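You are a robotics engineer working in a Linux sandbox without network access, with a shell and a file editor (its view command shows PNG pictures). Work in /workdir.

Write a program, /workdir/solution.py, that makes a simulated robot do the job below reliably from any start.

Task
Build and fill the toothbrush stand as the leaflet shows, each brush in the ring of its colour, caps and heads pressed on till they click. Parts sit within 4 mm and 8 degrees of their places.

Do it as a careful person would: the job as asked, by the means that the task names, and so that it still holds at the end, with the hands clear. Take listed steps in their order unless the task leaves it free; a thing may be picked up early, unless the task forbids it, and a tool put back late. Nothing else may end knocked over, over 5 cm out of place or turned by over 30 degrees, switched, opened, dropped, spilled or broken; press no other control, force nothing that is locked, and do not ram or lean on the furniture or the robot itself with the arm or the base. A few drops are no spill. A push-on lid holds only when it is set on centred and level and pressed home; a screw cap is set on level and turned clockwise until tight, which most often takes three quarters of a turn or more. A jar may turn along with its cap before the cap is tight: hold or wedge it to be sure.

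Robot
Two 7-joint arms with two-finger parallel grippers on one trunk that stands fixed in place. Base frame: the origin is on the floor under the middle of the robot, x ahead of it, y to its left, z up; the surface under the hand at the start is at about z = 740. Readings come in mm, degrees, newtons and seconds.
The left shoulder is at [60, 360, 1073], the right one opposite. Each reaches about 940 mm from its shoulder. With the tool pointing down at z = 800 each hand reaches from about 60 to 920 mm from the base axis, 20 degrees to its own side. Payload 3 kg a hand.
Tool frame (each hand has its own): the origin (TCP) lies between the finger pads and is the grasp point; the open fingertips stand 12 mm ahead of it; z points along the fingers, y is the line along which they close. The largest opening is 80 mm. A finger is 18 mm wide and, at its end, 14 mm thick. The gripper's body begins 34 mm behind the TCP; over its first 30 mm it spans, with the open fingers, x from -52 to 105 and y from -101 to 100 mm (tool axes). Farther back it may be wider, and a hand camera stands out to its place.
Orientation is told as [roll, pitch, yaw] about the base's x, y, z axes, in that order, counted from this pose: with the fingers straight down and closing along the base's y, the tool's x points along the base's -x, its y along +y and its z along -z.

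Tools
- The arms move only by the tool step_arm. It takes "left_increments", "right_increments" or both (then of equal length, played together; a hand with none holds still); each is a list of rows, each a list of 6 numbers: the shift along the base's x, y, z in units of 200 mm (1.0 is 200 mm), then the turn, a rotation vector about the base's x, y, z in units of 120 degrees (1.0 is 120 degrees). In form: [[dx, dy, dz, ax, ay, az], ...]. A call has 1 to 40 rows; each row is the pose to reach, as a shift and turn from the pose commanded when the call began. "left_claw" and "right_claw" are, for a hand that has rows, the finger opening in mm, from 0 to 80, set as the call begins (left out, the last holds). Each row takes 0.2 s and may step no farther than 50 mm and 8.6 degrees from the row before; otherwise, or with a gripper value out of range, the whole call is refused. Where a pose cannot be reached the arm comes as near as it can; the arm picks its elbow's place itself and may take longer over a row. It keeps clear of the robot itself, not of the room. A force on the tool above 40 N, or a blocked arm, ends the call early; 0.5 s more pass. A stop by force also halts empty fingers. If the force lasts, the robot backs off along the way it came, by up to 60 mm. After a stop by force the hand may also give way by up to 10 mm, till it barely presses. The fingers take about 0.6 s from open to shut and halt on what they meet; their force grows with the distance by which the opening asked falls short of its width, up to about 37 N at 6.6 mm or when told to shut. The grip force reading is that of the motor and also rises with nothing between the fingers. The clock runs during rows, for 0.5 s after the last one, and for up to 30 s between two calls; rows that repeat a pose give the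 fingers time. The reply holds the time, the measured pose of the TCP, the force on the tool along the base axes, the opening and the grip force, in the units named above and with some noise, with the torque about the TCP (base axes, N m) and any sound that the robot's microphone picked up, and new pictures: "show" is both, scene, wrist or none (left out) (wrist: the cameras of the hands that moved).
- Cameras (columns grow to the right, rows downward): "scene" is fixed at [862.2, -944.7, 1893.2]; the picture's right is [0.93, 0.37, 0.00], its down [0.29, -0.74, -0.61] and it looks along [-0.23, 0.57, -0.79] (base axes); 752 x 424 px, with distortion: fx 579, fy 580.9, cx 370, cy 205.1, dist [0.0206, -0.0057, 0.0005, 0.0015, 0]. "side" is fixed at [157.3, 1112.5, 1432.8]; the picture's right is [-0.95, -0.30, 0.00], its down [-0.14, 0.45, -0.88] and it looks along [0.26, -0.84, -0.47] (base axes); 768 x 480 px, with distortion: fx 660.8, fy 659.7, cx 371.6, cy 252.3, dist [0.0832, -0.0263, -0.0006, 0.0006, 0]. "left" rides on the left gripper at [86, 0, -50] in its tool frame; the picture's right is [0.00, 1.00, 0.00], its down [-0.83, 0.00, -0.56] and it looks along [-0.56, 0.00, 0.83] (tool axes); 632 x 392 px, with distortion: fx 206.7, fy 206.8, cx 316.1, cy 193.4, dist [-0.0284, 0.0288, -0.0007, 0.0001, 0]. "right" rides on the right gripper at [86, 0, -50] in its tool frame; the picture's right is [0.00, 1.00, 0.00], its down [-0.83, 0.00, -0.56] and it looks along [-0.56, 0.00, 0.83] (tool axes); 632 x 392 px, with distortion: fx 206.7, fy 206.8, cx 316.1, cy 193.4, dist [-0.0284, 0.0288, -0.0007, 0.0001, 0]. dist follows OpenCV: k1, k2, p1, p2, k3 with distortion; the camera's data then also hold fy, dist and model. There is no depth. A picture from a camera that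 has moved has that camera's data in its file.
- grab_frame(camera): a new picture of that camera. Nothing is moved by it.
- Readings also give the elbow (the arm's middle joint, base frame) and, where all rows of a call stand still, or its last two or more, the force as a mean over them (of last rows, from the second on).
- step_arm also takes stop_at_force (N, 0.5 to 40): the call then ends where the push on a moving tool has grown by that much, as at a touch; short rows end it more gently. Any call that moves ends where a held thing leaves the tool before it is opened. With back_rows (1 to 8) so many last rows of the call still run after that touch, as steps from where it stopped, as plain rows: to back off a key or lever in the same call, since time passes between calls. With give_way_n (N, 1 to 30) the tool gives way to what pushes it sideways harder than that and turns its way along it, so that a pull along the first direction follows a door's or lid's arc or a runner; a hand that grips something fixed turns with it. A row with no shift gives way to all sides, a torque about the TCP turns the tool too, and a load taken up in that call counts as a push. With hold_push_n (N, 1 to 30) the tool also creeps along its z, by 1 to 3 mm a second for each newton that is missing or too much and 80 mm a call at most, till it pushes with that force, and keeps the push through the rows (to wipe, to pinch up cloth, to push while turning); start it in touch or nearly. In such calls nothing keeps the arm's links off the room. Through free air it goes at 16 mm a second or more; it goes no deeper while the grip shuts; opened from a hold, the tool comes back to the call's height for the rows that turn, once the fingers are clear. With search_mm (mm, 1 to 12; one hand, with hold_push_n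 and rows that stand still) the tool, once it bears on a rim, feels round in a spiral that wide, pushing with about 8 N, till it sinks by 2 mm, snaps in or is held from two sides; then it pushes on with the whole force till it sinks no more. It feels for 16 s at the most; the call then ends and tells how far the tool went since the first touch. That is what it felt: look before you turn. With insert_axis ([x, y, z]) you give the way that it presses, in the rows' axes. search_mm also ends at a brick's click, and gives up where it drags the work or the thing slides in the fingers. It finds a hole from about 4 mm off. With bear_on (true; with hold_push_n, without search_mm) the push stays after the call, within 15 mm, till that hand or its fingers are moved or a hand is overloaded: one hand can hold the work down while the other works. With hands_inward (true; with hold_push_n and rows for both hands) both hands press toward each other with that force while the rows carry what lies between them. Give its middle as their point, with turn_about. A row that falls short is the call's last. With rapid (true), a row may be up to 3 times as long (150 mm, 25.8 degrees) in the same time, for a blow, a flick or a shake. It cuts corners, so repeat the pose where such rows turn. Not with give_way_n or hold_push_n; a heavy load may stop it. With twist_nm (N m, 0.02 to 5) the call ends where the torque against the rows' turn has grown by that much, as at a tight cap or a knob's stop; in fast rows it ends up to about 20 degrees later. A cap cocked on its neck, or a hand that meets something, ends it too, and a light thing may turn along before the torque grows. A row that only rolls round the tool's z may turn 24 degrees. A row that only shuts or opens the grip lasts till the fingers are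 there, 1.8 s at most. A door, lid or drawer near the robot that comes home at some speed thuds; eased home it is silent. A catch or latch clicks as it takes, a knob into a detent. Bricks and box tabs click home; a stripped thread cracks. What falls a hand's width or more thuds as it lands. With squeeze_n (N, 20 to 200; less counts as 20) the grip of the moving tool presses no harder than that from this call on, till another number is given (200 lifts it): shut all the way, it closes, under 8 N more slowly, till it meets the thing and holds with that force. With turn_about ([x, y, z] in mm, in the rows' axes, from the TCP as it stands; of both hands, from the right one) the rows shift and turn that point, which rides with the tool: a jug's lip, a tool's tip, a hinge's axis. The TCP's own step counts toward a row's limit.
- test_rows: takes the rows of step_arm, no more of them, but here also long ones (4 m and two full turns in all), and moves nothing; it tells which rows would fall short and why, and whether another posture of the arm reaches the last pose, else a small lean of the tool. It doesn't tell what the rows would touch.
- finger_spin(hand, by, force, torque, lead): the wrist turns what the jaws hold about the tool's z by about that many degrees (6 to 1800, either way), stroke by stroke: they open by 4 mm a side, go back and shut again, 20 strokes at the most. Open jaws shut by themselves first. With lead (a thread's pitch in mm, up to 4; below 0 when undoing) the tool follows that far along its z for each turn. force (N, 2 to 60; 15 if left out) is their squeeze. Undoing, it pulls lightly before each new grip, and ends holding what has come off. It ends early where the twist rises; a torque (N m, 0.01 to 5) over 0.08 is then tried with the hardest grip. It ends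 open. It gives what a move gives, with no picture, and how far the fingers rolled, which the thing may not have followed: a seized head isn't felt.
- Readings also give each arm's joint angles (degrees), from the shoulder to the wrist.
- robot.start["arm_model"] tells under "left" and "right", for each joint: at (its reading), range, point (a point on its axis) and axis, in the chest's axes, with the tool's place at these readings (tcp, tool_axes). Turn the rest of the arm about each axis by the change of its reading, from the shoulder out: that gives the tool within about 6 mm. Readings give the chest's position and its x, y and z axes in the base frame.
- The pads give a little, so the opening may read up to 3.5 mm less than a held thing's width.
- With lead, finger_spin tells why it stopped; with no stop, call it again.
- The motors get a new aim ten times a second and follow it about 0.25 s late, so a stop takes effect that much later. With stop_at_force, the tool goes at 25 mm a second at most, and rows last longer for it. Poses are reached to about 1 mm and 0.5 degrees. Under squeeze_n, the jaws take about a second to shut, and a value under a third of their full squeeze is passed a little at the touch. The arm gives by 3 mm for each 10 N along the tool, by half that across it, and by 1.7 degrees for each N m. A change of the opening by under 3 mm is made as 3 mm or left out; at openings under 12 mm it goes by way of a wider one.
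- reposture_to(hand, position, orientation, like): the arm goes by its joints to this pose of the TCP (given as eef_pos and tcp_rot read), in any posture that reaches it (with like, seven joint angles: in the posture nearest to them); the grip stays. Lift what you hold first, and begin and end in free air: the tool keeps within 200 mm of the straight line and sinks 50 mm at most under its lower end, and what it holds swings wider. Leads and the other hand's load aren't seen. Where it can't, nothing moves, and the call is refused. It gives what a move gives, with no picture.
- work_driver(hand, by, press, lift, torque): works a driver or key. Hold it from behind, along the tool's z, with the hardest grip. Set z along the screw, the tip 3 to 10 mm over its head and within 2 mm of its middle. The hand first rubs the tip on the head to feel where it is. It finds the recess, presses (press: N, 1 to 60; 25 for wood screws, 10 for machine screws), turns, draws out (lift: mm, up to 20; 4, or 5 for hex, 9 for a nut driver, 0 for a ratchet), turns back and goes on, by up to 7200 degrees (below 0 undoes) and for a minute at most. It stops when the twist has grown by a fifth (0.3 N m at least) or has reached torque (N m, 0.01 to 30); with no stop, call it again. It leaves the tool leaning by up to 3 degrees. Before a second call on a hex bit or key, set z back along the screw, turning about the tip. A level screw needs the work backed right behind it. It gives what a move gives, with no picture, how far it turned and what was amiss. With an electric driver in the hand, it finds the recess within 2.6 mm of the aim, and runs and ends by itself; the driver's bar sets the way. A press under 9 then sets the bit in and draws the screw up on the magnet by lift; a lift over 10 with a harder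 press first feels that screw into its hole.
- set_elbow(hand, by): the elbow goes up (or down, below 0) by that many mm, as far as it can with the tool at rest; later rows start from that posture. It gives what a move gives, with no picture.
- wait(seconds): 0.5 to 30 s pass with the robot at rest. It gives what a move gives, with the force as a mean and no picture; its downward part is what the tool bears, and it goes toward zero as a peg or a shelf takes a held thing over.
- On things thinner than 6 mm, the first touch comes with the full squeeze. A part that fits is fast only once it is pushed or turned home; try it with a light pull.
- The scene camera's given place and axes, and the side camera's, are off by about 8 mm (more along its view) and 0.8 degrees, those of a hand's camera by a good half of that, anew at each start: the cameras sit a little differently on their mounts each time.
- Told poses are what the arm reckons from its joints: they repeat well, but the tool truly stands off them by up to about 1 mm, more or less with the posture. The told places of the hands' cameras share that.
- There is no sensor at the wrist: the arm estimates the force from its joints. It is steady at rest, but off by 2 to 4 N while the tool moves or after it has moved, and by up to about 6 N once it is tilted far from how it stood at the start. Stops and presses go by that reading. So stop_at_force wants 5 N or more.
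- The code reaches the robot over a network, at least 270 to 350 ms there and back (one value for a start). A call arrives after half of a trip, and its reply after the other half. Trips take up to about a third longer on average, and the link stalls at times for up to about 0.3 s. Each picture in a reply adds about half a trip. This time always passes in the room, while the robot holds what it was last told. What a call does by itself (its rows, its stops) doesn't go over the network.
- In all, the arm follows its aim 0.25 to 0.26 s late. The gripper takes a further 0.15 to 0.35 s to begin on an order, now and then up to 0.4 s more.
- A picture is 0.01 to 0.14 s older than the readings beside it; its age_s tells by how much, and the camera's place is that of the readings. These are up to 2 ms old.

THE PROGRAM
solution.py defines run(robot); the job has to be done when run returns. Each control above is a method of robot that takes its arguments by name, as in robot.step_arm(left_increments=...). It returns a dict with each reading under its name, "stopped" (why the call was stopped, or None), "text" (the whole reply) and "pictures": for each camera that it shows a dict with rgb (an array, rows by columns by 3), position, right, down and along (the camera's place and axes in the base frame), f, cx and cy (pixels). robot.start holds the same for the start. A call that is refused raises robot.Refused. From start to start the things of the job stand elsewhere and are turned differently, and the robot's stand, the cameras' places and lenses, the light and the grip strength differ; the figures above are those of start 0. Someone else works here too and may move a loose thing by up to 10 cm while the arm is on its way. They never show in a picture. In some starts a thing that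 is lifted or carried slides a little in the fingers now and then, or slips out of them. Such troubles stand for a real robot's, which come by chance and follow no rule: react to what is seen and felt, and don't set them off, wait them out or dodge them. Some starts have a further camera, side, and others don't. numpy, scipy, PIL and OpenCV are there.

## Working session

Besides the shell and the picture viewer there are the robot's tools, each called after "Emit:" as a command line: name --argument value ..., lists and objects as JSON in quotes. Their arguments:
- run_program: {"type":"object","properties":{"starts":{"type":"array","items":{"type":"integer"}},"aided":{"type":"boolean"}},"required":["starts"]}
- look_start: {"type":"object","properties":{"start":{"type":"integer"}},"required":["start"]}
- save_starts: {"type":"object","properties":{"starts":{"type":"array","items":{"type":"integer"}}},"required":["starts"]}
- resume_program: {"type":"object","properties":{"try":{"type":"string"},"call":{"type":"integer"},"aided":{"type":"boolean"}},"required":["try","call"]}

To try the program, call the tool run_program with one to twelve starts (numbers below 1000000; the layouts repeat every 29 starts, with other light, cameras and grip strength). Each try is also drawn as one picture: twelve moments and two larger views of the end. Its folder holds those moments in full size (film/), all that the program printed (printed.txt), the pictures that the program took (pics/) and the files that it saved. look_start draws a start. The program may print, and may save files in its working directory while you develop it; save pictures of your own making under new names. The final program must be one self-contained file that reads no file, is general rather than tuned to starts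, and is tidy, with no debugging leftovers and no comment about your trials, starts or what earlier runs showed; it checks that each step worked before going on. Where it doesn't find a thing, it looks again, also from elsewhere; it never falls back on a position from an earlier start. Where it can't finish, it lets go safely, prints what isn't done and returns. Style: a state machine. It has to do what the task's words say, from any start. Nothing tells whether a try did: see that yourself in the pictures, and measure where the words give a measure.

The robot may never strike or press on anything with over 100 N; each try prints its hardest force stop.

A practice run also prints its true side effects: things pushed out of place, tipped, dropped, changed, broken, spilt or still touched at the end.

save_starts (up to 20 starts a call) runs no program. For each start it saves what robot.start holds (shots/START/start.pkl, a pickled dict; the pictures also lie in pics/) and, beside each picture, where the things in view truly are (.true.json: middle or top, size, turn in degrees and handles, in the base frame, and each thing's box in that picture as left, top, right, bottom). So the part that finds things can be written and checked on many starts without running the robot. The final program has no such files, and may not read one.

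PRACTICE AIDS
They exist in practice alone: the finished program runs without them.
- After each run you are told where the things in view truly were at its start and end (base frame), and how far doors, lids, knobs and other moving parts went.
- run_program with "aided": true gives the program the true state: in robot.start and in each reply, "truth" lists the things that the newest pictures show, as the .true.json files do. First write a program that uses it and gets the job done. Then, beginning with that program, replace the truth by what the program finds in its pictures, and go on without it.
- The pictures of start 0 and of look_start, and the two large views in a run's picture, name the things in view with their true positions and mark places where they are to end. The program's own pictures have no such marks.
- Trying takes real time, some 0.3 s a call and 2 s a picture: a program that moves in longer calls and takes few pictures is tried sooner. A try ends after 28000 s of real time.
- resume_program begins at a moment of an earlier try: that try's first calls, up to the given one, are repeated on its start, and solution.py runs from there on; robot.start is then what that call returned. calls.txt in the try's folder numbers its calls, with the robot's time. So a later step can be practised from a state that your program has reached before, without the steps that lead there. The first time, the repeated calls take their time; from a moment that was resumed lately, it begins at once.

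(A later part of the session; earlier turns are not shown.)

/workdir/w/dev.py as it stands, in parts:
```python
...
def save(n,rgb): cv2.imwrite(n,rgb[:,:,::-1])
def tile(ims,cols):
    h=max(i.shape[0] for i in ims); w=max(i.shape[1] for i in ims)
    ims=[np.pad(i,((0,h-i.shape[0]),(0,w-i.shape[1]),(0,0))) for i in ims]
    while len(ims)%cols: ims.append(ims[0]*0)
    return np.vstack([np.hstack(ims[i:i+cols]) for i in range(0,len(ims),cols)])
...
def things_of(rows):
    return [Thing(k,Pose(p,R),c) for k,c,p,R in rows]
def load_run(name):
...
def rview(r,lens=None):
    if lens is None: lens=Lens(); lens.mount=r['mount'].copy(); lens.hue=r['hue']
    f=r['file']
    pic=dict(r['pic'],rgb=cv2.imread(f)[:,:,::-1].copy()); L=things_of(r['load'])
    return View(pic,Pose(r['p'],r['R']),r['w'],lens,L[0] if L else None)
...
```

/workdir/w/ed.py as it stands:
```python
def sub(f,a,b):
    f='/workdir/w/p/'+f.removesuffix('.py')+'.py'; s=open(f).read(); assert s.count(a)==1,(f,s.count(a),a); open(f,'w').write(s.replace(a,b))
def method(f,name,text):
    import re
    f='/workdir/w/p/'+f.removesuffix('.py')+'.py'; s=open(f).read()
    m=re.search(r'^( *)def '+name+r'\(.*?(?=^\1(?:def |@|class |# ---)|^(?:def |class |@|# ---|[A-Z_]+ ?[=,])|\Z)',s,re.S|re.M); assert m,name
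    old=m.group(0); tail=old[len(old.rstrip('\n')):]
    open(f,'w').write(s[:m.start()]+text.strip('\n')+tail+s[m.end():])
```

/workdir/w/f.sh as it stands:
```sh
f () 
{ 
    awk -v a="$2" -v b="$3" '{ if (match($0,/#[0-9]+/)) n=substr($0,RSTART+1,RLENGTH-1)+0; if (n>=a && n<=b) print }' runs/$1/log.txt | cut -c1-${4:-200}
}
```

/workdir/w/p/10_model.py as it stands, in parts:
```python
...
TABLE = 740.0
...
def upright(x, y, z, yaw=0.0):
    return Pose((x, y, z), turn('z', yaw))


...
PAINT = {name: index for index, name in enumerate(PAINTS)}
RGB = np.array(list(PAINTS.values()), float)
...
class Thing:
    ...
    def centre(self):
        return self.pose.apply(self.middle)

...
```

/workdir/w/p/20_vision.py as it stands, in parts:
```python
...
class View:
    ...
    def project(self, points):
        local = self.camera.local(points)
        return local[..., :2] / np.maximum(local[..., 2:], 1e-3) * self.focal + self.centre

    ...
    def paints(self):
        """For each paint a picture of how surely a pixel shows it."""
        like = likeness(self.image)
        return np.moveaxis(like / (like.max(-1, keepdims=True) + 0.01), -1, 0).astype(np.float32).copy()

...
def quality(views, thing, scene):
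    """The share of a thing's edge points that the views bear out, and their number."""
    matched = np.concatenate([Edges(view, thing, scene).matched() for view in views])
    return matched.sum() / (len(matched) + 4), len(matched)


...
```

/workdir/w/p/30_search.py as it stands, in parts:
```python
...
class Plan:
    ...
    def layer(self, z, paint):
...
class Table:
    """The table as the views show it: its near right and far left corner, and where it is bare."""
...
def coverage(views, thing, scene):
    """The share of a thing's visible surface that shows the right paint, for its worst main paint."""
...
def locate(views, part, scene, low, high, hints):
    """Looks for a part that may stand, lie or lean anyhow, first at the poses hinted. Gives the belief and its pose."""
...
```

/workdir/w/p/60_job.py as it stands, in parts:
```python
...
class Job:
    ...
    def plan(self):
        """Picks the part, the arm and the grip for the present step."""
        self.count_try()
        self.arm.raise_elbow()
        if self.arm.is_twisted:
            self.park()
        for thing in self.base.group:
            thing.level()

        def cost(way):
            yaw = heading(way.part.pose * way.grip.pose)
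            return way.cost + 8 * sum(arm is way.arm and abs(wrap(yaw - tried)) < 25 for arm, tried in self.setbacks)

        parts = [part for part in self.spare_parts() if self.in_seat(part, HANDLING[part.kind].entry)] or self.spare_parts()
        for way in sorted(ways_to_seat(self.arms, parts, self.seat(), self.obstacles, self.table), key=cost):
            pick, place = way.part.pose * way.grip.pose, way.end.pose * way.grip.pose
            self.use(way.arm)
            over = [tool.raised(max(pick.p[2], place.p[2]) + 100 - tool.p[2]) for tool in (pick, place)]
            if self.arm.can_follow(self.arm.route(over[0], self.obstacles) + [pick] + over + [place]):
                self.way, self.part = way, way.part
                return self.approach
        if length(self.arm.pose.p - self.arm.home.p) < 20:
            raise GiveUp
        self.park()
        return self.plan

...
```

```bash
cd /workdir; . w/f.sh; f 031_start417 350 412 200 | cut -c1-170 | head -90; cat w/p/30_search.py
```

```text
== find #350 ('head', 'orange', 78.0) orange head [ 395.  -265.   740.6] y-103.8 l5.0
   #351 t963 l n24 [ 386.3 -264.1  901.9] h175/58 e[-116.6 -761.8 -129.6] 164.2 F[2.3, -0.4, 0.6] w24.4 q3:-61    
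== back_off #351 ('head', 'orange', 78.0) 
   cannot follow left [ 540.  740. 1060.] 30 left hand would fall short: row 1, 2 (row 1: the arm would meet the other arm; short by 40.0 mm and 0.0 degrees; another post
   #354 t965 l n3 [ 485.9 -265.2  941.6] h175/58 e[-0.4 -1.1 -0.3] 0.1 F[3.0, -1.2, 0.4] w24.4 q3:-58    
== next_step #355 ('head', 'orange', 78.0) 
== find #355 ('head', 'orange', 78.0) orange head [ 395.  -265.   740.6] y-103.8 l5.0
   #356 t972 l n22 [ 527.6  498.3 1031.6] h-22/14 e[0.6 0.7 0. ] 0.4 F[1.0, -0.3, 2.5] w24.4 q3:-62    
   #357 t975 l n9 [ 539.4  739.5 1059.5] h30/0 e[-0.6 -0.5 -0.5] 0.4 F[0.9, 2.5, 1.8] w24.4 q3:-66    
   #360 t981 r n15 [ 381.4 -260.  1022.9] h-20/20 e[-0.7 -0.5 -0.1] 0.1 F[2.6, -0.5, 0.1] w80.0 q3:4    LOOK
   #362 t986 r n16 [ 382.8 -336.5 1011.4] h80/5 e[ 0.5  0.6 -0. ] 0.1 F[2.4, -1.4, 0.1] w80.0 q3:-12    LOOK
   #364 t990 r n14 [ 464.9 -289.3 1011.3] h160/5 e[ 0.2  0.2 -0.1] 0.2 F[1.0, -1.0, -1.0] w80.0 q3:-28    LOOK
  search orange head 0.00 [  0.   0. 740.] y0.0 l0.0 0.2s
  search orange head 0.00 [  0.   0. 758.] y0.0 l0.0 0.2s
  search orange head 0.00 [  0.   0. 816.] y0.0 l0.0 0.2s
  search orange head 0.00 [  0.    0.  747.6] y0.0 l90.0 0.3s
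  search orange head 0.00 [  0.    0.  765.6] y0.0 l90.0 0.2s
  search orange head 0.00 [  0.    0.  823.6] y0.0 l90.0 0.2s
  locate orange head 0.00 [ 395.9 -265.1  739.9] y-104.0 l0.6
== scan #364 ('head', 'orange', 78.0) 
   #365 t994 l n1 [ 539.7  739.2 1089.8] h30/0 e[ 0.  -0.7 -0.2] 0.2 F[1.5, -0.7, 1.5] w80.0 q3:-44    
   #366 t996 r n2 [ 465.  -289.4 1090.7] h160/5 e[ 0.1 -0.1  0.7] 0.1 F[2.1, 1.5, -2.0] w80.0 q3:-24    
   #367 t1001 r n22 [ 530.8 -686.4 1063.5] h-7/1 e[-0.2 -0.5 -0.2] 0.3 F[0.0, 0.3, -0.5] w80.0 q3:-37    
   #368 t1002 r n3 [ 540.2 -739.6 1059.5] h-30/0 e[ 0.2  0.4 -0.5] 0.2 F[-0.7, 0.6, 1.8] w80.0 q3:-43    
   #370 t1006 l n11 [ 419.9  559.9 1089.8] h-40/15 e[-0.1 -0.1 -0.2] 0.5 F[2.6, 1.8, 1.4] w80.0 q3:-30    LOOK
   #371 t1009 l n7 [ 660.1  479.7 1090. ] h-30/0 e[ 0.1 -0.3  0. ] 0.5 F[0.7, 2.8, -0.8] w80.0 q3:-29    LOOK
   #372 t1012 l n10 [ 640.2  100.2 1090.1] h20/0 e[0.2 0.2 0.1] 0.4 F[0.9, 2.4, 0.2] w80.0 q3:-18    LOOK
   #373 t1015 l n7 [ 380.    60.8 1090.1] h50/20 e[0.  0.8 0.1] 0.2 F[1.9, 0.6, 0.2] w80.0 q3:-12    LOOK
   #374 t1020 l n16 [ 540.6  738.4 1060.7] h30/0 e[ 0.6 -1.6  0.7] 0.2 F[1.0, 1.7, 0.2] w80.0 q3:-57    
   #377 t1025 r n11 [ 420.  -560.2 1089.7] h40/15 e[ 0.  -0.2 -0.3] 0.3 F[1.4, -1.9, -1.4] w80.0 q3:-31    LOOK
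   #378 t1028 r n7 [ 658.6 -480.8 1090. ] h30/0 e[-1.4 -0.8  0. ] 0.4 F[0.4, -0.9, 0.0] w80.0 q3:-29    LOOK
   #379 t1032 r n10 [ 641.   -98.5 1091.2] h-20/0 e[1.  1.5 1.2] 0.4 F[0.5, 0.2, 1.1] w80.0 q3:-20    LOOK
   #380 t1034 r n7 [ 380.   -60.2 1090.5] h-50/20 e[ 0.  -0.2  0.5] 0.4 F[2.1, -2.1, 0.6] w80.0 q3:-11    LOOK
   #381 t1039 r n16 [ 539.8 -740.7 1058.7] h-30/0 e[-0.2 -0.7 -1.3] 0.4 F[-0.3, -0.6, -1.7] w80.0 q3:-58    
  search orange head 0.00 [  0.   0. 740.] y0.0 l0.0 0.5s
  search orange head 0.00 [  0.   0. 758.] y0.0 l0.0 0.4s
  search orange head 0.00 [  0.   0. 816.] y0.0 l0.0 0.4s
  search orange head 0.00 [  0.    0.  747.6] y0.0 l90.0 0.5s
  search orange head 0.00 [  0.    0.  765.6] y0.0 l90.0 0.5s
  search orange head 0.00 [  0.    0.  823.6] y0.0 l90.0 0.5s
  locate orange head 0.05 [ 396.6 -265.8  740.1] y-99.0 l0.9
== find #382 ('head', 'orange', 78.0) orange head [ 395.  -265.   740.6] y-103.8 l5.0
   #385 t1052 r n15 [ 382.7 -260.3 1022.6] h-20/20 e[ 0.6 -0.8 -0.4] 0.4 F[-0.1, 0.8, -0.4] w80.0 q3:3    LOOK
   #387 t1057 r n16 [ 382.3 -336.5 1011.2] h80/5 e[ 0.   0.6 -0.2] 0.4 F[1.8, 0.5, 0.8] w80.0 q3:-13    LOOK
   #389 t1061 r n14 [ 465.  -289.6 1011.9] h160/5 e[ 0.3 -0.1  0.5] 0.4 F[-0.2, -2.5, 0.2] w80.0 q3:-29    LOOK
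  search orange head 0.07 [340.1 -43.8 740.8] y-3.1 l6.1 0.2s
  search orange head 0.00 [  0.   0. 758.] y0.0 l0.0 0.2s
  search orange head 0.00 [  0.   0. 816.] y0.0 l0.0 0.2s
  search orange head 0.00 [  0.    0.  747.6] y0.0 l90.0 0.2s
  search orange head 0.00 [  0.    0.  765.6] y0.0 l90.0 0.2s
  search orange head 0.00 [  0.    0.  823.6] y0.0 l90.0 0.2s
  locate orange head 0.07 [340.1 -43.8 740.8] y-3.1 l6.1
== scan #389 ('head', 'orange', 78.0) 
   #390 t1066 l n1 [ 539.5  740.1 1089.9] h30/0 e[-0.4  1.2 -0.1] 0.0 F[1.8, 1.1, 1.5] w80.0 q3:-48    
   #391 t1067 r n2 [ 464.8 -290.  1090. ] h160/5 e[-0.2 -0.4  0. ] 0.1 F[0.3, 1.3, 0.5] w80.0 q3:-26    
   #392 t1072 r n22 [ 531.3 -685.6 1063.9] h-8/1 e[0.3 0.4 0.3] 0.3 F[-0.2, 0.7, 1.4] w80.0 q3:-38    
   #393 t1074 r n3 [ 539.6 -740.1 1059.9] h-29/0 e[-0.4 -0.1 -0.1] 0.5 F[0.1, 0.0, 1.0] w80.0 q3:-41    
   #395 t1077 l n7 [ 469.4  479.9 1090. ] h0/20 e[-0.6 -0.1  0. ] 0.1 F[2.2, 1.5, -0.3] w80.0 q3:-33    LOOK
   #396 t1080 l n9 [ 560.8  339.6 1089.9] h60/15 e[ 0.8 -0.4 -0.1] 0.2 F[0.6, 2.3, 0.5] w80.0 q3:-24    LOOK
   #397 t1083 l n9 [ 619.3  330.4 1089.7] h-0/5 e[-0.7  0.4 -0.3] 0.4 F[0.0, 1.5, 1.4] w80.0 q3:-21    LOOK
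   #398 t1086 l n11 [ 560.3  219.6 1090.2] h-70/15 e[ 0.3 -0.4  0.2] 0.4 F[2.7, 2.6, 0.3] w80.0 q3:-10    LOOK
   #399 t1089 l n10 [ 399.5  130.5 1089.9] h-0/20 e[-0.5  0.5 -0.1] 0.2 F[1.7, 0.8, 0.1] w80.0 q3:-8    LOOK
   #400 t1093 l n14 [ 540.8  740.8 1059.5] h30/0 e[ 0.8  0.8 -0.5] 0.4 F[1.7, 0.3, -0.3] w80.0 q3:-46    
   #403 t1098 r n7 [ 469.5 -480.2 1090.6] h-0/20 e[-0.5 -0.2  0.6] 0.4 F[0.1, -0.7, -0.4] w80.0 q3:-29    LOOK
   #404 t1101 r n9 [ 560.7 -339.7 1089.6] h-60/15 e[ 0.7  0.3 -0.4] 0.2 F[1.1, -0.6, -0.4] w80.0 q3:-21    LOOK
   #405 t1104 r n9 [ 619.6 -329.9 1090.4] h0/5 e[-0.4  0.1  0.4] 0.2 F[-0.7, -0.6, -0.3] w80.0 q3:-18    LOOK
   #406 t1107 r n11 [ 560.  -220.5 1089.5] h70/15 e[ 0.  -0.5 -0.5] 0.3 F[0.4, 0.8, 1.2] w80.0 q3:-8    LOOK
   #407 t1110 r n10 [ 400.2 -129.7 1090.6] h0/20 e[0.2 0.3 0.6] 0.5 F[1.4, 0.8, -0.8] w80.0 q3:-4    LOOK
   #408 t1114 r n14 [ 538.9 -740.9 1060.2] h-30/0 e[-1.1 -0.9  0.2] 0.1 F[-0.9, 0.7, -0.1] w80.0 q3:-41    
  search orange head 0.00 [  0.   0. 740.] y0.0 l0.0 0.8s
  search orange head 0.00 [  0.   0. 758.] y0.0 l0.0 0.5s
  search orange head 0.00 [  0.   0. 816.] y0.0 l0.0 0.5s
  search orange head 0.00 [  0.    0.  747.6] y0.0 l90.0 0.7s
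  search orange head 0.00 [  0.    0.  765.6] y0.0 l90.0 0.6s
  search orange head 0.00 [  0.    0.  823.6] y0.0 l90.0 0.5s
  locate orange head 0.05 [ 395.6 -264.8  739.9] y-102.8 l0.6
== find #409 ('head', 'orange', 78.0) orange head [ 395.  -265.   740.6] y-103.8 l5.0
   #412 t1127 r n15 [ 381.8 -259.  1023.7] h-20/20 e[-0.3  0.5  0.7] 0.4 F[2.0, -1.6, 1.1] w80.0 q3:-12    LOOK


def template(thing):
    """Groups of points on a thing and round it, each with its paint, from the thing's place in plan."""
    if thing.kind == 'leaflet':
        sheet = Pose((0, 0, TABLE), thing.solids[0].pose.R)
        return [(PAINT['white'], sheet.apply(grid(spaced(-205, 205, 20), [0], [7]))),
                (PAINT['table'], grid(spaced(-205, 205, 20), [-8], [TABLE]))] \
            + [(PAINT['white'], sheet.apply(grid([side * 202], [0], [7, 15, 30, 60]))) for side in (-1, 1)] \
            + [(PAINT['table'], grid([side * 220, side * 226], [0, 4], [TABLE])) for side in (-1, 1)]
    spread = thing.radius + 14
    plan = grid(*[np.linspace(-spread, spread, 91)] * 2, [0])
    found = []
    for way in ((0, 0, 1), (0.6, 0, 1), (-0.6, 0, 1), (0, 0.6, 1), (0, -0.6, 1)):
        eye = thing.centre + 3000 * np.array(way)
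        rays = unit(thing.centre + plan - eye)
        depth, paint, _, owner = cast([thing], eye, rays)
        keep = owner == 0
        if not found:
            gap = cv2.distanceTransform((~keep).reshape(91, 91).astype(np.uint8), cv2.DIST_L2, 3).ravel()
            keep = keep | ((gap * spread / 45 > 5) & (gap * spread / 45 < 14))
        found.append(np.c_[eye + rays * depth[:, None] - thing.pose.p * (1, 1, 0), paint][keep])
    found = np.vstack(found)
    found = found[np.random.default_rng(0).permutation(len(found))]
    groups = [(paint, found[found[:, 3] == paint, :3]) for paint in range(len(PAINTS)) if paint not in VAGUE]
    return [(paint, points[:40]) for paint, points in groups if len(points) > 12]


class Plan:
    """The views' paints laid out on level planes over a part of the table, less the known things."""

    def __init__(self, views, low, high, step, border=0.0, known=()):
        self.views, self.step, self.border = views, step, int(border / step) + 2
        self.weights = [view.usable * (1 - view.explained(list(known))) for view in views]
        self.low = np.array(low, float)
        self.shape = (np.subtract(high, low) / step).astype(int) + 1
        self.layers = {}

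    def layer(self, z, paint):
        if (z, paint) not in self.layers:
            corner = np.r_[self.low - self.border * self.step, z]
            size = tuple(self.shape[::-1] + 2 * self.border)
            total = np.full((*size[::-1], 2), (0.1, 0.4), np.float32)
            for view, weight in zip(self.views, self.weights):
                local = view.camera.R.T @ np.c_[(0, self.step, 0), (self.step, 0, 0), corner - view.eye]
                mapping = np.vstack([view.focal[:, None] * local[:2] + view.centre[:, None] * local[2], local[2]])
                if z < view.eye[2] - 30:
                    total += cv2.warpPerspective(np.dstack([view.paints[paint] * weight, weight]), mapping, size,
                                                 flags=cv2.INTER_LINEAR | cv2.WARP_INVERSE_MAP)
            self.layers[z, paint] = total[..., 0] / total[..., 1]
        return self.layers[z, paint]

    def scores(self, groups, yaw):
        """For each cell, how well the template fits there when turned by yaw."""
        product = np.ones(self.shape, np.float32)
        for paint, points in groups:
            total = np.zeros(self.shape, np.float32)
            cells = np.round((points @ turn('z', yaw).T)[:, :2] / self.step).astype(int) + self.border
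            for (i, j), z in zip(cells, np.round(points[:, 2] / 5) * 5):
                total += self.layer(z, paint)[i:i + self.shape[0], j:j + self.shape[1]]
            product *= total / len(points)
        return product ** (1 / len(groups))


class Table:
    """The table as the views show it: its near right and far left corner, and where it is bare."""

    def __init__(self, views, known=()):
        plan = Plan(views, (100, -900), (1300, 900), 5.0, known=known)
        bare = (plan.layer(TABLE, PAINT['table']) > 0.5).astype(np.uint8)
        bare = cv2.morphologyEx(cv2.morphologyEx(bare, cv2.MORPH_OPEN, np.ones((9, 9))), cv2.MORPH_CLOSE, np.ones((7, 7)))
        self.step, self.corner = plan.step, plan.low - plan.border * plan.step
        self.low, self.high = (self.corner + end(np.argwhere(bare), 0) * self.step for end in (np.min, np.max))
        self.rooms = cv2.distanceTransform(bare, cv2.DIST_L2, 5) * self.step

    def room(self, points):
        """How far the table is bare round each point."""
        return sample(self.rooms, ((points[:, :2] - self.corner) / self.step)[:, ::-1])


def candidates(views, thing, known, low, high, step, yaws, count):
    """The likeliest poses in a part of the table, for a thing at its present height and lean."""
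    groups = template(thing)
    plan = Plan(views, low, high, step, max(length(points[:, :2]).max() for _, points in groups), known)
    best, best_yaw = np.zeros(plan.shape, np.float32), np.zeros(plan.shape)
    for yaw in yaws:
        score = plan.scores(groups, yaw)
        best_yaw[score > best] = yaw
        best = np.maximum(best, score)
    size = 2 * int(10 / step) + 1
    cells = np.argwhere(best >= cv2.dilate(best, np.ones((size, size), np.uint8)))
    cells = cells[np.argsort(-best[tuple(cells.T)])[:count]]
    return [Pose((*(plan.low + cell * step), thing.pose.p[2]), turn('z', best_yaw[tuple(cell)]) @ thing.pose.R)
            for cell in cells]


def coverage(views, thing, scene):
    """The share of a thing's visible surface that shows the right paint, for its worst main paint."""
    paints, values = [], []
    for view in views:
        things = [thing] + [other for other in scene + view.load if other is not thing]
        ball = grid(*[np.linspace(-1, 1, 41)] * 2) * thing.radius
        points = thing.centre + ball @ view.camera.R[:, :2].T
        points = points[view.shows(points)]
        if len(points):
            _, paint, _, owner = cast(things, view.eye, unit(points - view.eye))
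            column, row = np.round(view.project(points[owner == 0])).astype(int).T
            paints.append(paint[owner == 0])
            values.append(view.paints[paints[-1], row, column] > 0.25)
    paints, values = np.concatenate(paints + [[]]), np.concatenate(values + [[]])
    plain = paints[~np.isin(paints, (*VAGUE, PAINT['pale']))]
    main = [paint for paint in np.unique(plain) if (plain == paint).mean() > 0.15]
    return min([values[paints == paint].mean() for paint in main], default=0.0)


def is_gone(view, thing, scene):
    """Whether a view has a near and open sight of a thing's place and does not show it there."""
    top = thing.pose.apply([(0, 0, thing.skeleton[:, 2].max())])
    if length(top[0] - view.eye) > 350 or view.shows(thing.points).mean() < 0.9:
        return False
    return cast(scene, view.eye, unit(top - view.eye))[3][0] == scene.index(thing) and coverage([view], thing, scene) < 0.1


def belief(views, thing, scene):
    """From 0 to 1, how well the views bear out that the thing is where its pose says."""
    return quality(views, thing, scene)[0] * min(1.0, coverage(views, thing, scene) / 0.7)


def fitted_belief(views, thing, others, freedom):
    """Fits a thing to the views. Gives its pose and the belief in it: none if it floats or lies inside another."""
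    adjust(views, {thing: freedom}, others, (7, 4, 3, 2))
    floats = min(thing.points[:, 2].min() - TABLE, thing.clearance(others)) > 6
    inside = any(other.distance(thing.centre[None])[0] < 2 for other in others)
    return 0.0 if floats or inside else belief(views, thing, others), thing.pose


def search(views, thing, scene, low, high, step=4.0, yaws=None, count=6, freedom=STANDING):
    """Looks for a thing between the corners low and high. Gives the best belief and its pose."""
    start, results = thing.pose, [(0.0, thing.pose)]
    others = [other for other in scene if other is not thing]
    if yaws is None:
        is_round = all(solid.is_round for solid in thing.solids) and (start.lean < 20 or start.lean > 160)
        yaws = [0] if is_round else spaced(0, 360, min(12.0, np.degrees(7 / thing.radius)))
    for pose in candidates(views, thing, others, low, high, step, yaws, count):
        thing.pose = pose
        results.append(fitted_belief(views, thing, others, freedom))
    thing.pose = start
    return max(results, key=lambda result: result[0])


def rest_poses(part):
    """The ways in which a part can come to rest, at the heights of the table, the base's top and the shelf's."""
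    turns = {'shelf': [], 'board': [turn('y', 90), turn('x', 90)], 'handle': [turn('y', 90)], 'head': [turn('y', 90)]}
    for axes in [np.eye(3)] + turns.get(part.kind, [turn('y', 90), turn('y', 180)]):
        for height in (0, 18, 76):
            yield Pose((0, 0, TABLE + height - (part.skeleton @ axes[2]).min()), axes)


def locate(views, part, scene, low, high, hints):
    """Looks for a part that may stand, lie or lean anyhow, first at the poses hinted. Gives the belief and its pose."""
    trial, others, results = copy.copy(part), [thing for thing in scene if thing is not part], []
    for trial.pose in hints:
        results.append(fitted_belief(views, trial, others, ASKEW))
    for trial.pose in rest_poses(part):
        results.append(search(views, trial, others, low, high, count=4, freedom=TUMBLED))
    share, pose = max(results, key=lambda result: result[0])
    for start, yaw in itertools.product([pose] + hints[:2], range(0, 360, 45)) if share < 0.7 else ():
        pivot = start.apply(part.middle if start.lean > 45 else (0, 0, 8))
        trial.pose = Pose(pivot, from_vector(18 * turn('z', yaw)[:, 0])) * start.shifted(-pivot)
        results.append(fitted_belief(views, trial, others, LEANING))
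    return max(results, key=lambda result: result[0])


def orient(views, part, scene):
    """Settles which end of a located part is which, how it is spun round its axis and what bears it."""
    def evidence(pose):
        part.pose = pose
        matched = np.concatenate([Edges(view, part, scene).matched() for view in views])
        return matched.sum() - 0.5 * (~matched).sum(), len(matched)

    def merit(pose):
        score, count = evidence(pose)
        return score + count * (0.03 * pose.R[2, 2] + min(0, coverage(views, part, scene) - 0.6))

    ends = []
    for part.pose in (part.pose, part.pose * Pose((0, 0, part.skeleton[:, 2].max()), turn('y', 180))):
        adjust(views, {part: ASKEW}, scene, (3, 2, 1.5))
        ends.append(part.pose)
    pose = max(ends, key=merit)
    if part.kind in ('handle', 'head'):
        pose = max((pose * Pose(R=turn('z', spin)) for spin in range(0, 360, 8)), key=evidence)
    part.pose = pose
    adjust(views, {part: (1, 1, 1, 2, 2, 6)}, scene, (3, 2, 1.5), frame=pose)
    if part.points[:, 2].min() < TABLE + 2:
        part.pose = part.pose.raised(TABLE - part.points[:, 2].min())
        part.height = TABLE if part.pose.lean < 5 else None
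        part.level()


def as_one(group):
    """One rigid thing made of things that stand together, in the frame of the first."""
    anchor = group[0].pose.inverse()
    return Thing(group[0].kind, group[0].pose,
                 solids=[solid.moved(anchor * member.pose) for member in group for solid in member.solids])


def search_group(views, group, scene, low, high):
    """Looks for things that stand together. Gives the belief and the first one's pose."""
    whole = as_one(group)
    whole.pose = Pose(whole.pose.p)
    yaws = spaced(-135, -45, 1.2) if whole.kind == 'leaflet' else None
    return search(views, whole, [thing for thing in scene if thing not in group], low, high, yaws=yaws)


def expected_groups():
    """The things of the job, in the groups in which they are laid out."""
    def at(kind, x=0, y=0, z=0, colour='white'):
        return Thing(kind, upright(x, y, TABLE + z), colour)

    places = (-75, -25, 25, 75)
    groups = [[at('base')], [at('rest'), at('shelf', z=17)], [at('holder'), at('board', -30, 0, 5), at('board', 30, 0, 5)],
              [at('leaflet')], [at('rack')] + [at(kind, x, y, 6, 'unknown') for kind, y in (('handle', 20), ('head', -29))
                                               for x in places]]
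    groups += [[at(kind)] for kind in ('cup', 'cup', 'dispenser', 'timer', 'cap', 'cap')]
    for group in groups:
        for thing in group:
            thing.group = group
    return groups


def assign_colours(views, things, scene):
    """Gives four handles, or four heads, the four colours in the way that the views show best."""
    votes = np.zeros((len(things), len(COLOURS)))
    for view, (index, thing) in itertools.product(views, enumerate(things)):
        band = next(solid for solid in thing.solids if solid.paint == PAINT[thing.colour])
        points = thing.pose.apply(grid([-4, 0, 4], [-4, 0, 4], np.linspace(band.z0, band.z1, 9)))
        points = points[view.shows(points)]
        if len(points):
            _, paint, _, owner = cast(scene, view.eye, unit(points - view.eye))
            pixels = view.project(points[(owner == scene.index(thing)) & (paint == band.paint)])
            column, row = np.round(pixels).astype(int).T
            votes[index] += [view.paints[PAINT[colour], row, column].sum() for colour in COLOURS]
    shares = votes / (votes.sum(1, keepdims=True) + 1)
    order = max(itertools.permutations(range(len(COLOURS))), key=lambda o: shares[np.arange(len(o)), o].sum())
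    for thing, index in zip(things, order):
        thing.colour, thing.solids = COLOURS[index], model(thing.kind, COLOURS[index])
```

```bash
cd /workdir/w; cat s5.py; cat st.py | head -50
```

```text
from dev import *
R=load_run(sys.argv[1]); ims=[]
for n in map(int,sys.argv[2].split(',')):
    r=R[n]; v=rview(r); S=things_of(r['scene']); ks=sys.argv[3].split(',') if len(sys.argv)>3 else []
    im=overlay(v,[t for t in S+v.load if t.kind in ks],S,2,(116,0,516,392),1.4); cv2.putText(im,f"{n}",(4,20),0,.7,(255,255,0),2); ims.append(im)
save('a.png',tile(ims,2))
from dev import *
import dev, geo
class FakeRobot:
    Refused=Exception
def load_state(run,name):
    import glob
    path=sorted(glob.glob(f'/workdir/runs/{run}/states/{name}*'))[0]
    class U(pickle.Unpickler):
        def persistent_load(s,i): return FakeRobot if i=='robot' else None if i=='view' else getattr(dev,i[6:])
    j=Job.__new__(Job); j.__dict__.update(U(open(path,'rb')).load()); return j
```

```bash
cd /workdir/w; cat > t30.py <<'E'
from dev import *
R=load_run('031_start417'); ims=[]
vs=[rview(R[n]) for n in (360,362,364)]; S=things_of(R[360]['scene'])
h=[t for t in S if str(t)=='orange head'][0]; h.pose=upright(395.9,-265.1,740,-104)
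print('q',quality(vs,h,S),'c',coverage(vs,h,S))
for v in vs:
    print(quality([v],h,S),coverage([v],h,S))
    c=v.project(h.centre).astype(int); box_=(c[0]-40,c[1]-40,c[0]+40,c[1]+40)
    a=np.clip(v.image[box_[1]:box_[3],box_[0]:box_[2]]*1.3,0,255).astype(np.uint8)
    ims.append(cv2.resize(a,None,fx=5,fy=5,interpolation=cv2.INTER_CUBIC))
for v in vs:
    c=v.project(h.centre).astype(int); box_=(c[0]-40,c[1]-40,c[0]+40,c[1]+40)
    a=RGB[v.paints.argmax(0)][box_[1]:box_[3],box_[0]:box_[2]].astype(np.uint8)
    a=cv2.resize(a,None,fx=5,fy=5,interpolation=cv2.INTER_NEAREST)
    for p in (v.project(h.points)-box_[:2]+.5)*5: cv2.circle(a,tuple(p.astype(int)),1,(255,0,0),-1)
    ims.append(a)
save('a.png',tile(ims,3))
E
python3 t30.py; sed -n 1,28p p/20_vision.py
```

```text
q (np.float64(0.8326848249027238), 510) c 0.0
(np.float64(0.8255813953488372), 168) 0.0
(np.float64(0.7897727272727273), 172) 0.0
(np.float64(0.8448275862068966), 170) 0.0


# ------------------------------------------------------------------------------- vision

FINGER_OUTLINE = (((0, 14.5), 9.5, (0, 14.5), -7), ((7, 16), -6, (11, 26.5), -22), ((11, 26.5), -22, (11, 26.5), -36))


def sample(image, pixels):
    """The image's values at pixels of any shape (..., 2)."""
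    flat = pixels.reshape(-1, 2).astype(np.float32)
    rows = np.resize(flat, (len(flat) // 4096 + 1, 4096, 2)) if len(flat) > 4096 else flat[None]
    values = cv2.remap(image, rows, None, cv2.INTER_LINEAR)
    return values.reshape(-1, *image.shape[2:])[:len(flat)].reshape(*pixels.shape[:-1], *image.shape[2:])


def chroma(rgb):
    log = np.log(np.maximum(rgb, 0) + 12.0)
    return log[..., 0] - log[..., 1], log[..., 2] - log[..., 1], log.mean(-1)


def likeness(rgb):
    """For colours (..., 3), how likely each of the paints is, allowing for shade."""
    red, blue, light = (part[..., None] for part in chroma(rgb))
    paint_red, paint_blue, paint_light = (part.astype(np.float32) for part in chroma(RGB))
    spread = 0.06 + 0.13 * np.hypot(paint_red, paint_blue)
    shade = light - paint_light
    misfit = ((red - paint_red) ** 2 + (blue - paint_blue) ** 2) / spread ** 2 \
        + (shade / np.where(shade < 0, np.float32(0.33), np.float32(0.22))) ** 2
```

View /workdir/w/a.png

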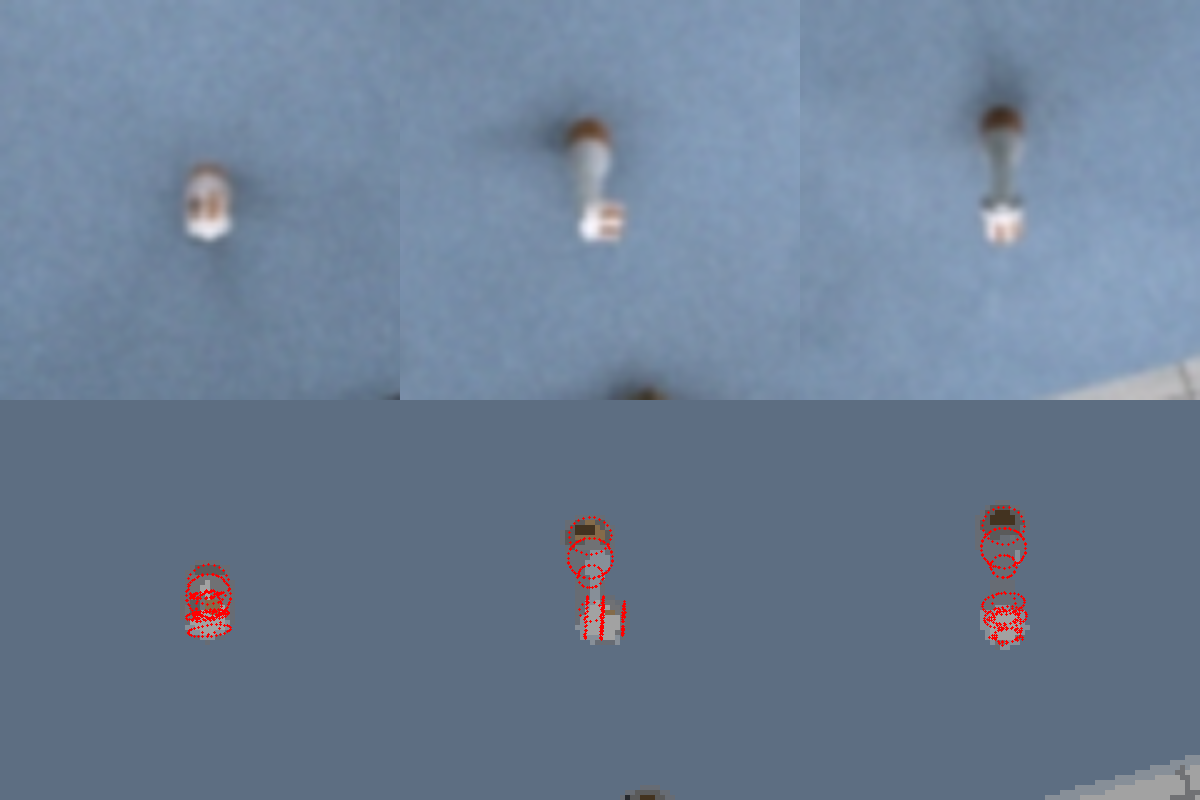

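```bash
cd /workdir; grep -h -E "^  orient .*head" runs/*/log.txt | awk '{print $2,$3,$0}' | sed -E 's/ +orient.*(l[0-9.]+) centre.*(b[0-9.]+)/ \1 \2/' | sort | uniq | tr '\n' ';' | cut -c1-2500; echo; ls runs | tr '\n' ' ' | cut -c1-2500; echo; grep -c LOOK runs/03*/log.txt; grep -n "== examine" runs/031_start417/log.txt; cat w/dev.py | head -60
```

```text
blue head l22.1 b0.70;green head l91.0 b0.80;orange head l96.2 b0.82;orange head l96.7 b0.68;orange head l96.8 b0.65;

003_start0 005_start8 006_start8 007_start8 008_start100 008_start101 008_start102 008_start103 008_start104 008_start105 008_start106 008_start107 008_start108 008_start109 008_start110 008_start111 009_start100 010_start100 011_start101 011_start102 011_start103 012_start101 012_start103 013_start101 013_start103 014_start101 014_start102 014_start104 014_start105 014_start106 014_start107 015_start101 015_start107 017_start122 017_start123 017_start135 017_start136 017_start140 017_start144 018_start123 018_start135 018_start136 018_start140 018_start144 019_start145 019_start146 019_start147 019_start148 019_start149 019_start150 020_start151 020_start152 020_start153 020_start154 020_start155 020_start156 020_start157 020_start158 020_start159 020_start160 021_start164 021_start165 021_start169 021_start173 021_start181 021_start210 022_start181 023_start194 023_start202 023_start239 023_start268 024_start297 024_start326 025_start326 026_start326 027_start400 027_start403 027_start406 027_start409 027_start412 028_start413 028_start415 028_start425 028_start426 028_start430 028_start434 029_start402 029_start404 029_start407 029_start408 029_start410 029_start411 029_start414 029_start416 029_start417 030_start417 031_start417 

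runs/030_start417/log.txt:0
runs/031_start417/log.txt:135
156:== examine #465 ('head', 'orange', 78.0) orange head [ 632.9 -261.   741.6] y45.2 l79.0
267:== examine #540 ('head', 'orange', 78.0) orange head [ 273.5 -757.6  724.2] y2.4 l12.4
315:== examine #572 ('head', 'orange', 78.0) orange head [ 281.9 -764.4  721.8] y5.9 l13.6
import glob, pickle, sys, time
for _f in sorted(glob.glob('/workdir/w/p/*.py')): exec(compile(open(_f).read(),_f,'exec'))
np.set_printoptions(suppress=True,linewidth=200,precision=2)
def rpy(r): return Rotation.from_euler('xyz',r,degrees=True).as_matrix()@np.diag([-1.,1,-1])
def lenses(M=None):
    L={h:Lens() for h in('left','right')}
    for h in M or (): L[h].mount=M[h].copy()
    return L
def mkview(d,mounts): return View(d['pic'],Pose(d['pos'],rpy(d['rot'])),d.get('w',80),mounts[d['hand']])
KN={'bamboo base':'base','brush shelf':'shelf','pin cap':'cap','rinsing cup':'cup','sand timer':'timer','side board':'board','toothpaste dispenser':'dispenser'}
def from_truth(T,fixtures=True):
    S=[]
    for t in T:
        n=t['name']; col='white'
        if n in KN: k=KN[n]
        else: col,_,k=n.split()
        S.append(Thing(k,upright(t['centre'][0],t['centre'][1],t['foot_top_z'][0],t['yaw']),col))
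    if fixtures:
        B=[t for t in S if t.kind=='board']
        if len(B)==2: S.append(Thing('holder',upright(*(B[0].pose.p+B[1].pose.p)[:2]/2,740,B[0].pose.yaw)))
        for t in [t for t in S if t.kind=='shelf']: S.append(Thing('rest',upright(*t.pose.p[:2],740,t.pose.yaw)))
        H={t.colour:t for t in S if t.kind=='handle'}
        if len(H)==4:
            d=H['blue'].pose.p-H['green'].pose.p; yaw=np.degrees(np.arctan2(d[1],d[0])); c=np.mean([t.pose.p for t in H.values()],0)
            P=upright(c[0],c[1],740,yaw)*Pose((0,-20,0)); S=[t for t in S if t.kind!='head']; S.append(Thing('rack',P))
            for x,col in zip((-75,-25,25,75),('blue','pink','orange','green')): S.append(Thing('head',P*Pose((x,-29,6)),col))
    return S
def overlay(view,things,scene,f=3,crop=None,gain=1.25):
    im=np.clip(view.image*gain*(0.6+0.4*view.usable[...,None]),0,255).astype(np.uint8)
    im=cv2.resize(im,None,fx=f,fy=f,interpolation=cv2.INTER_CUBIC)
    for t in things:
        e=Edges(view,t,scene)
        if not len(e.points): continue
        for u,ok in zip(e.placed()[1],e.matched()):
            c=tuple(int(v) for v in np.round((u+.5)*f-.5)); cv2.circle(im,c,1,(0,255,0) if ok else (255,0,0),-1)
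    if crop is not None: im=im[max(0,int(crop[1]*f)):int(crop[3]*f),max(0,int(crop[0]*f)):int(crop[2]*f)]
    return im
def save(n,rgb): cv2.imwrite(n,rgb[:,:,::-1])
def tile(ims,cols):
    h=max(i.shape[0] for i in ims); w=max(i.shape[1] for i in ims)
    ims=[np.pad(i,((0,h-i.shape[0]),(0,w-i.shape[1]),(0,0))) for i in ims]
    while len(ims)%cols: ims.append(ims[0]*0)
    return np.vstack([np.hstack(ims[i:i+cols]) for i in range(0,len(ims),cols)])
def run_data(s):
    D=pickle.load(open(f'/workdir/runs/008_start{s}/D.pkl','rb')); T={}
    for d in D:
        if d['tag']=='survey':
            for t in d['truth']: T[(t['name'],tuple(t['centre']))]=t
    return D,list(T.values())
def things_of(rows):
    return [Thing(k,Pose(p,R),c) for k,c,p,R in rows]
def load_run(name):
    import os
    d=glob.glob(f'/workdir/runs/{name}*')[0]; R=pickle.load(open(d+'/views.pkl','rb')); out={}
    F=sorted((f for f in glob.glob(d+'/pics/*.png') if '/000_' not in f),key=lambda f:int(os.path.basename(f).split('_')[0]))
    import json
    J=[json.load(open(f[:-4]+'.json')) for f in F]; i=0
    for r in R:
        for k in range(i,len(F)):
            if np.abs(np.array(J[k]['position'])-np.array(r['pic']['position'])).max()<0.06: i=k+1; r['file']=F[k]; out[r['n']]=r; break
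```

```bash
cd /workdir/w; cat > t31.py <<'E'
from dev import *
import dev, itertools
sets=[]
for run in sys.argv[1].split(','):
    R=load_run(run); cur=[]; last=None
    for n in sorted(R):
        r=R[n]
        if r['state'] in ('find','scan','examine','inspect'):
            if last!=r['state'] and cur: sets.append((run,cur)); cur=[]
            cur.append(r)
        elif cur: sets.append((run,cur)); cur=[]
        last=r['state']
    if cur: sets.append((run,cur))
sets=sets[:int(sys.argv[2])]
rec=[]
def belief(views,thing,scene):
    q,n=quality(views,thing,scene); c=coverage(views,thing,scene); rec.append((round(q,2),round(c,2),n,thing.centre.round().astype(int).tolist(),round(thing.pose.lean))); return q*min(1,c/.7)
dev.belief=belief
for run,rs in sets:
    vs=[rview(r) for r in rs]; S=things_of(rs[-1]['scene'])
    v=vs[0]; mid=v.eye+v.camera.R[:,2]*(TABLE-v.eye[2])/v.camera.R[2,2]
    lo,hi=((250,-750),(1000,750)) if rs[0]['state']=='scan' else (mid[:2]-200,mid[:2]+200)
    print(run,rs[0]['n'],rs[0]['state'],len(vs))
    for k,c in (('head','orange'),('head','green'),('cap','white'),('timer','white')):
        rec.clear(); t=Thing(k,upright(*mid[:2],TABLE),c); locate(vs,t,S,np.array(lo),np.array(hi),[])
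        print('   ',t,sorted(rec,reverse=True)[:2],flush=True)
E
(python3 t31.py 029_start417,029_start404 6 > o1.txt &  python3 t31.py 031_start417,028_start425 4 > o2.txt; wait); cat o1.txt o2.txt | sed 's/np.float64//g' | cut -c1-170
```

```text
029_start417 258 find 3
    orange head [((0.85), (0.48), 505, [563, -116, 743], 99), ((0.84), (0.51), 535, [563, -116, 745], 94)]
    green head [((0.55), (0.0), 236, [569, -145, 742], 85), ((0.55), (0.0), 171, [569, -146, 740], 78)]
    cap [((0.71), (0.51), 153, [558, -111, 745], 92), ((0.66), (0.48), 121, [561, -135, 743], 3)]
    timer [((0.58), (0.7), 167, [640, -260, 783], 172), ((0.57), (0.63), 234, [640, -256, 786], 164)]
029_start417 264 examine 4
    orange head [((0.62), (0.14), 82, [638, -261, 789], 3), ((0.51), (0.19), 97, [644, -270, 785], 8)]
    green head [((0.53), (0.0), 26, [710, 71, 788], 2), ((0.32), (0.0), 525, [715, 15, 751], 88)]
    cap [((0.49), (0.75), 137, [718, -233, 755], 67), ((0.49), (0.74), 103, [723, -235, 750], 69)]
    timer [((0.2), (0.13), 174, [726, -179, 763], 112), ((0.19), (0.13), 162, [728, -178, 761], 113)]
029_start417 286 examine 3
    orange head [((0.22), (0.0), 358, [-15, 2, 780], 22), ((0.22), (0.0), 60, [290, -151, 749], 89)]
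    green head [((0.25), (0.0), 57, [289, -150, 748], 90), ((0.22), (0.0), 389, [-14, -10, 782], 19)]
    cap [((0.5), (0.79), 68, [269, -557, 736], 20), ((0.45), (0.87), 72, [264, -555, 738], 25)]
    timer [((0.16), (0.0), 136, [590, -496, 787], 10), ((0.14), (0.0), 309, [473, -207, 763], 7)]
029_start417 306 find 3
    orange head [((0.74), (0.51), 498, [311, -354, 744], 96), ((0.73), (0.49), 517, [311, -354, 744], 98)]
    green head [((0.27), (0.0), 574, [272, -460, 791], 5), ((0.26), (0.0), 498, [277, -510, 789], 1)]
    cap [((0.75), (0.57), 161, [292, -362, 747], 68), ((0.75), (0.57), 152, [292, -363, 745], 86)]
    timer [((0.17), (0.0), 538, [392, -137, 771], 94), ((0.14), (0.0), 402, [445, -143, 760], 7)]
029_start417 316 examine 2
    orange head [((0.35), (0.0), 200, [261, -545, 790], 2), ((0.31), (0.63), 194, [265, -403, 747], 77)]
    green head [((0.34), (0.0), 198, [261, -545, 790], 2), ((0.28), (0.0), 312, [268, -333, 748], 85)]
    cap [((0.48), (0.97), 146, [265, -531, 752], 96), ((0.46), (0.97), 140, [265, -531, 751], 93)]
    timer [((0.17), (0.0), 43, [502, -361, 766], 2), ((0.13), (0.0), 142, [507, -331, 751], 91)]
029_start404 309 find 3
    orange head [((0.34), (0.0), 655, [579, -180, 760], 94), ((0.3), (0.0), 560, [571, -155, 770], 82)]
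    green head [((0.38), (0.0), 612, [413, -103, 786], 5), ((0.34), (0.0), 654, [579, -179, 759], 95)]
    cap [((0.66), (0.97), 89, [416, -98, 739], 93), ((0.66), (0.96), 83, [415, -99, 738], 73)]
    timer [((0.34), (0.08), 413, [554, -111, 800], 169), ((0.3), (0.08), 427, [552, -108, 800], 159)]
031_start417 360 find 3
    orange head [((0.45), (0.0), 16, [648, -511, 824], 90), ((0.33), (0.0), 478, [401, -139, 760], 96)]
    green head [((0.34), (0.0), 639, [267, -386, 749], 87), ((0.33), (0.12), 50, [646, -504, 831], 82)]
    cap [((0.55), (0.8), 67, [270, -76, 736], 76), ((0.51), (0.86), 135, [271, -75, 743], 91)]
    timer [((0.27), (0.0), 427, [502, -93, 777], 85), ((0.23), (0.0), 496, [480, -104, 776], 93)]
031_start417 370 scan 8
    orange head [((0.44), (0.0), 154, [316, -748, 788], 10), ((0.34), (0.0), 277, [274, -730, 788], 13)]
    green head [((0.47), (0.0), 150, [316, -748, 788], 10), ((0.34), (0.0), 281, [275, -730, 788], 13)]
    cap [((0.72), (0.94), 240, [269, -196, 749], 82), ((0.7), (0.94), 256, [269, -200, 750], 83)]
    timer [((0.11), (0.0), 932, [715, -9, 749], 92), ((0.09), (0.0), 1212, [713, -34, 760], 89)]
031_start417 385 find 3
    orange head [((0.31), (0.0), 579, [272, -61, 745], 91), ((0.29), (0.0), 13, [650, -504, 824], 90)]
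    green head [((0.5), (0.22), 16, [651, -504, 823], 94), ((0.35), (0.0), 569, [272, -66, 746], 87)]
    cap [((0.57), (0.77), 171, [264, -395, 746], 159), ((0.56), (0.92), 171, [263, -395, 747], 179)]
    timer [((0.28), (0.0), 366, [404, -140, 780], 177), ((0.26), (0.0), 465, [453, -119, 775], 86)]
031_start417 395 scan 10
    orange head [((0.31), (0.0), 1125, [710, 82, 767], 89), ((0.25), (0.0), 457, [271, -626, 786], 5)]
    green head [((0.56), (0.0), 970, [714, 78, 745], 90), ((0.28), (0.0), 509, [306, 630, 787], 8)]
    cap [((0.52), (0.92), 131, [270, 629, 742], 90), ((0.5), (0.95), 110, [269, 630, 741], 80)]
    timer [((0.23), (0.0), 928, [728, 95, 776], 171), ((0.15), (0.0), 1393, [716, 106, 800], 174)]
```

```bash
cd /workdir/w; grep -n "low, high\|\.low\|\.high\|search(\|search_group(\|locate(" p/50_plan.py p/60_job.py tail.py; python3 - <<'E'
from ed import *
sub('30_search','''    """The table as the views show it: its near right and far left corner, and where it is bare."""
''','''    """The table as the views show it: its outline, its near right and far left corner, and where it is bare."""
''')
sub('30_search','''        bare = (plan.layer(TABLE, PAINT['table']) > 0.5).astype(np.uint8)
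        bare = cv2.morphologyEx(cv2.morphologyEx(bare, cv2.MORPH_OPEN, np.ones((9, 9))), cv2.MORPH_CLOSE, np.ones((7, 7)))
''','''        bare = (plan.layer(TABLE, PAINT['table']) > 0.5).astype(np.uint8)
        bare = cv2.morphologyEx(bare, cv2.MORPH_OPEN, np.ones((9, 9)))
        bare = cv2.morphologyEx(bare, cv2.MORPH_CLOSE, np.ones((7, 7)))
        largest = max(cv2.findContours(bare, cv2.RETR_EXTERNAL, cv2.CHAIN_APPROX_SIMPLE)[0], key=cv2.contourArea)
''')
sub('30_search','''        self.rooms = cv2''','''        self.outline = np.float32(self.corner + cv2.convexHull(largest)[:, 0, ::-1] * self.step)
        self.rooms = cv2''')
E
cat > t32.py <<'E'
from dev import *
ims=[]
for run in sys.argv[1].split(','):
    R=load_run(run); rs=[r for r in R.values() if r['state']=='survey']; S=things_of(next(r for r in R.values() if r['state']=='approach')['scene'])
    vs=[rview(r) for r in rs]; T=Table(vs,S)
    im=np.dstack([(T.rooms>0)*120]*3).astype(np.uint8); im=cv2.resize(im,None,fx=1,fy=1)
    cv2.polylines(im,[((T.outline-T.corner)/T.step)[:,::-1].astype(np.int32)],True,(255,0,0))
    for t in S: cv2.circle(im,tuple(((t.centre[:2]-T.corner)/T.step)[::-1].astype(int)),2,(0,255,0) if t.kind!='leaflet' else (255,255,0),-1)
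    cv2.putText(im,run,(4,14),0,.45,(255,255,0),1); ims.append(im)
    print(run,T.low,T.high,round(min(cv2.pointPolygonTest(T.outline,tuple(map(float,t.centre[:2])),True) for t in S if t.kind!='leaflet')),[round(cv2.pointPolygonTest(T.outline,p,True)) for p in ((269.,-196.),(270.,-76.),(265.,-531.),(270.,629.))] if '417' in run else '')
save('a.png',tile(ims,3))
E
python3 t32.py 029_start417,029_start402,029_start404,029_start407,029_start408,029_start410,029_start411,029_start414,029_start416,028_start413,028_start430,028_start415
```

```text
p/50_plan.py:148:    places = grid(*(np.arange(low, high, 30) for low, high in zip(table.low, table.high)), [TABLE])
p/60_job.py:173:            return np.clip([middle[:2] - reach, middle[:2] + reach], self.table.low - 30, self.table.high + 30)
p/60_job.py:176:            share, pose = search_group(self.views, group, self.scene, *window(group[0].pose.p))
p/60_job.py:184:        share, pose = locate(self.views, thing, self.scene, *window(thing.centre), hints)
p/60_job.py:257:        low, high = self.table.low + 20, self.table.high - 20
p/60_job.py:261:                group[0].carry_to(search_group(self.views, group, self.scene, low, high)[1])
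p/60_job.py:264:            share, pose = search_group(self.views, group, self.scene, low, high)
p/60_job.py:422:                    return self.lower if self.clicks and self.in_seat(part, self.entry - 3) else self.carry
p/60_job.py:436:        return self.lower
p/60_job.py:466:        return self.lower
p/60_job.py:489:                return self.lower
tail.py:42:def search(views, thing, *a, **k):
tail.py:44:    try: r = _search(views, thing, *a, **k)
029_start417 [ 270. -740.] [990. 655.] 70 [-1, 0, -7, 0]
029_start402 [ 365. -650.] [1100.  760.] 78 
029_start404 [ 420. -755.] [1145.  650.] 76 
029_start407 [ 370. -805.] [1090.  605.] 22 
029_start408 [ 325. -790.] [1035.  595.] 78 
029_start410 [ 320. -800.] [1045.  595.] 46 
029_start411 [ 370. -650.] [1090.  750.] 72 
029_start414 [ 415. -750.] [1145.  660.] 34 
029_start416 [ 320. -855.] [1035.  550.] 61 
028_start413 [ 460. -750.] [1185.  650.] 75 
028_start430 [ 410. -745.] [1125.  640.] 88 
028_start415 [ 265. -810.] [985. 590.] 120 
```

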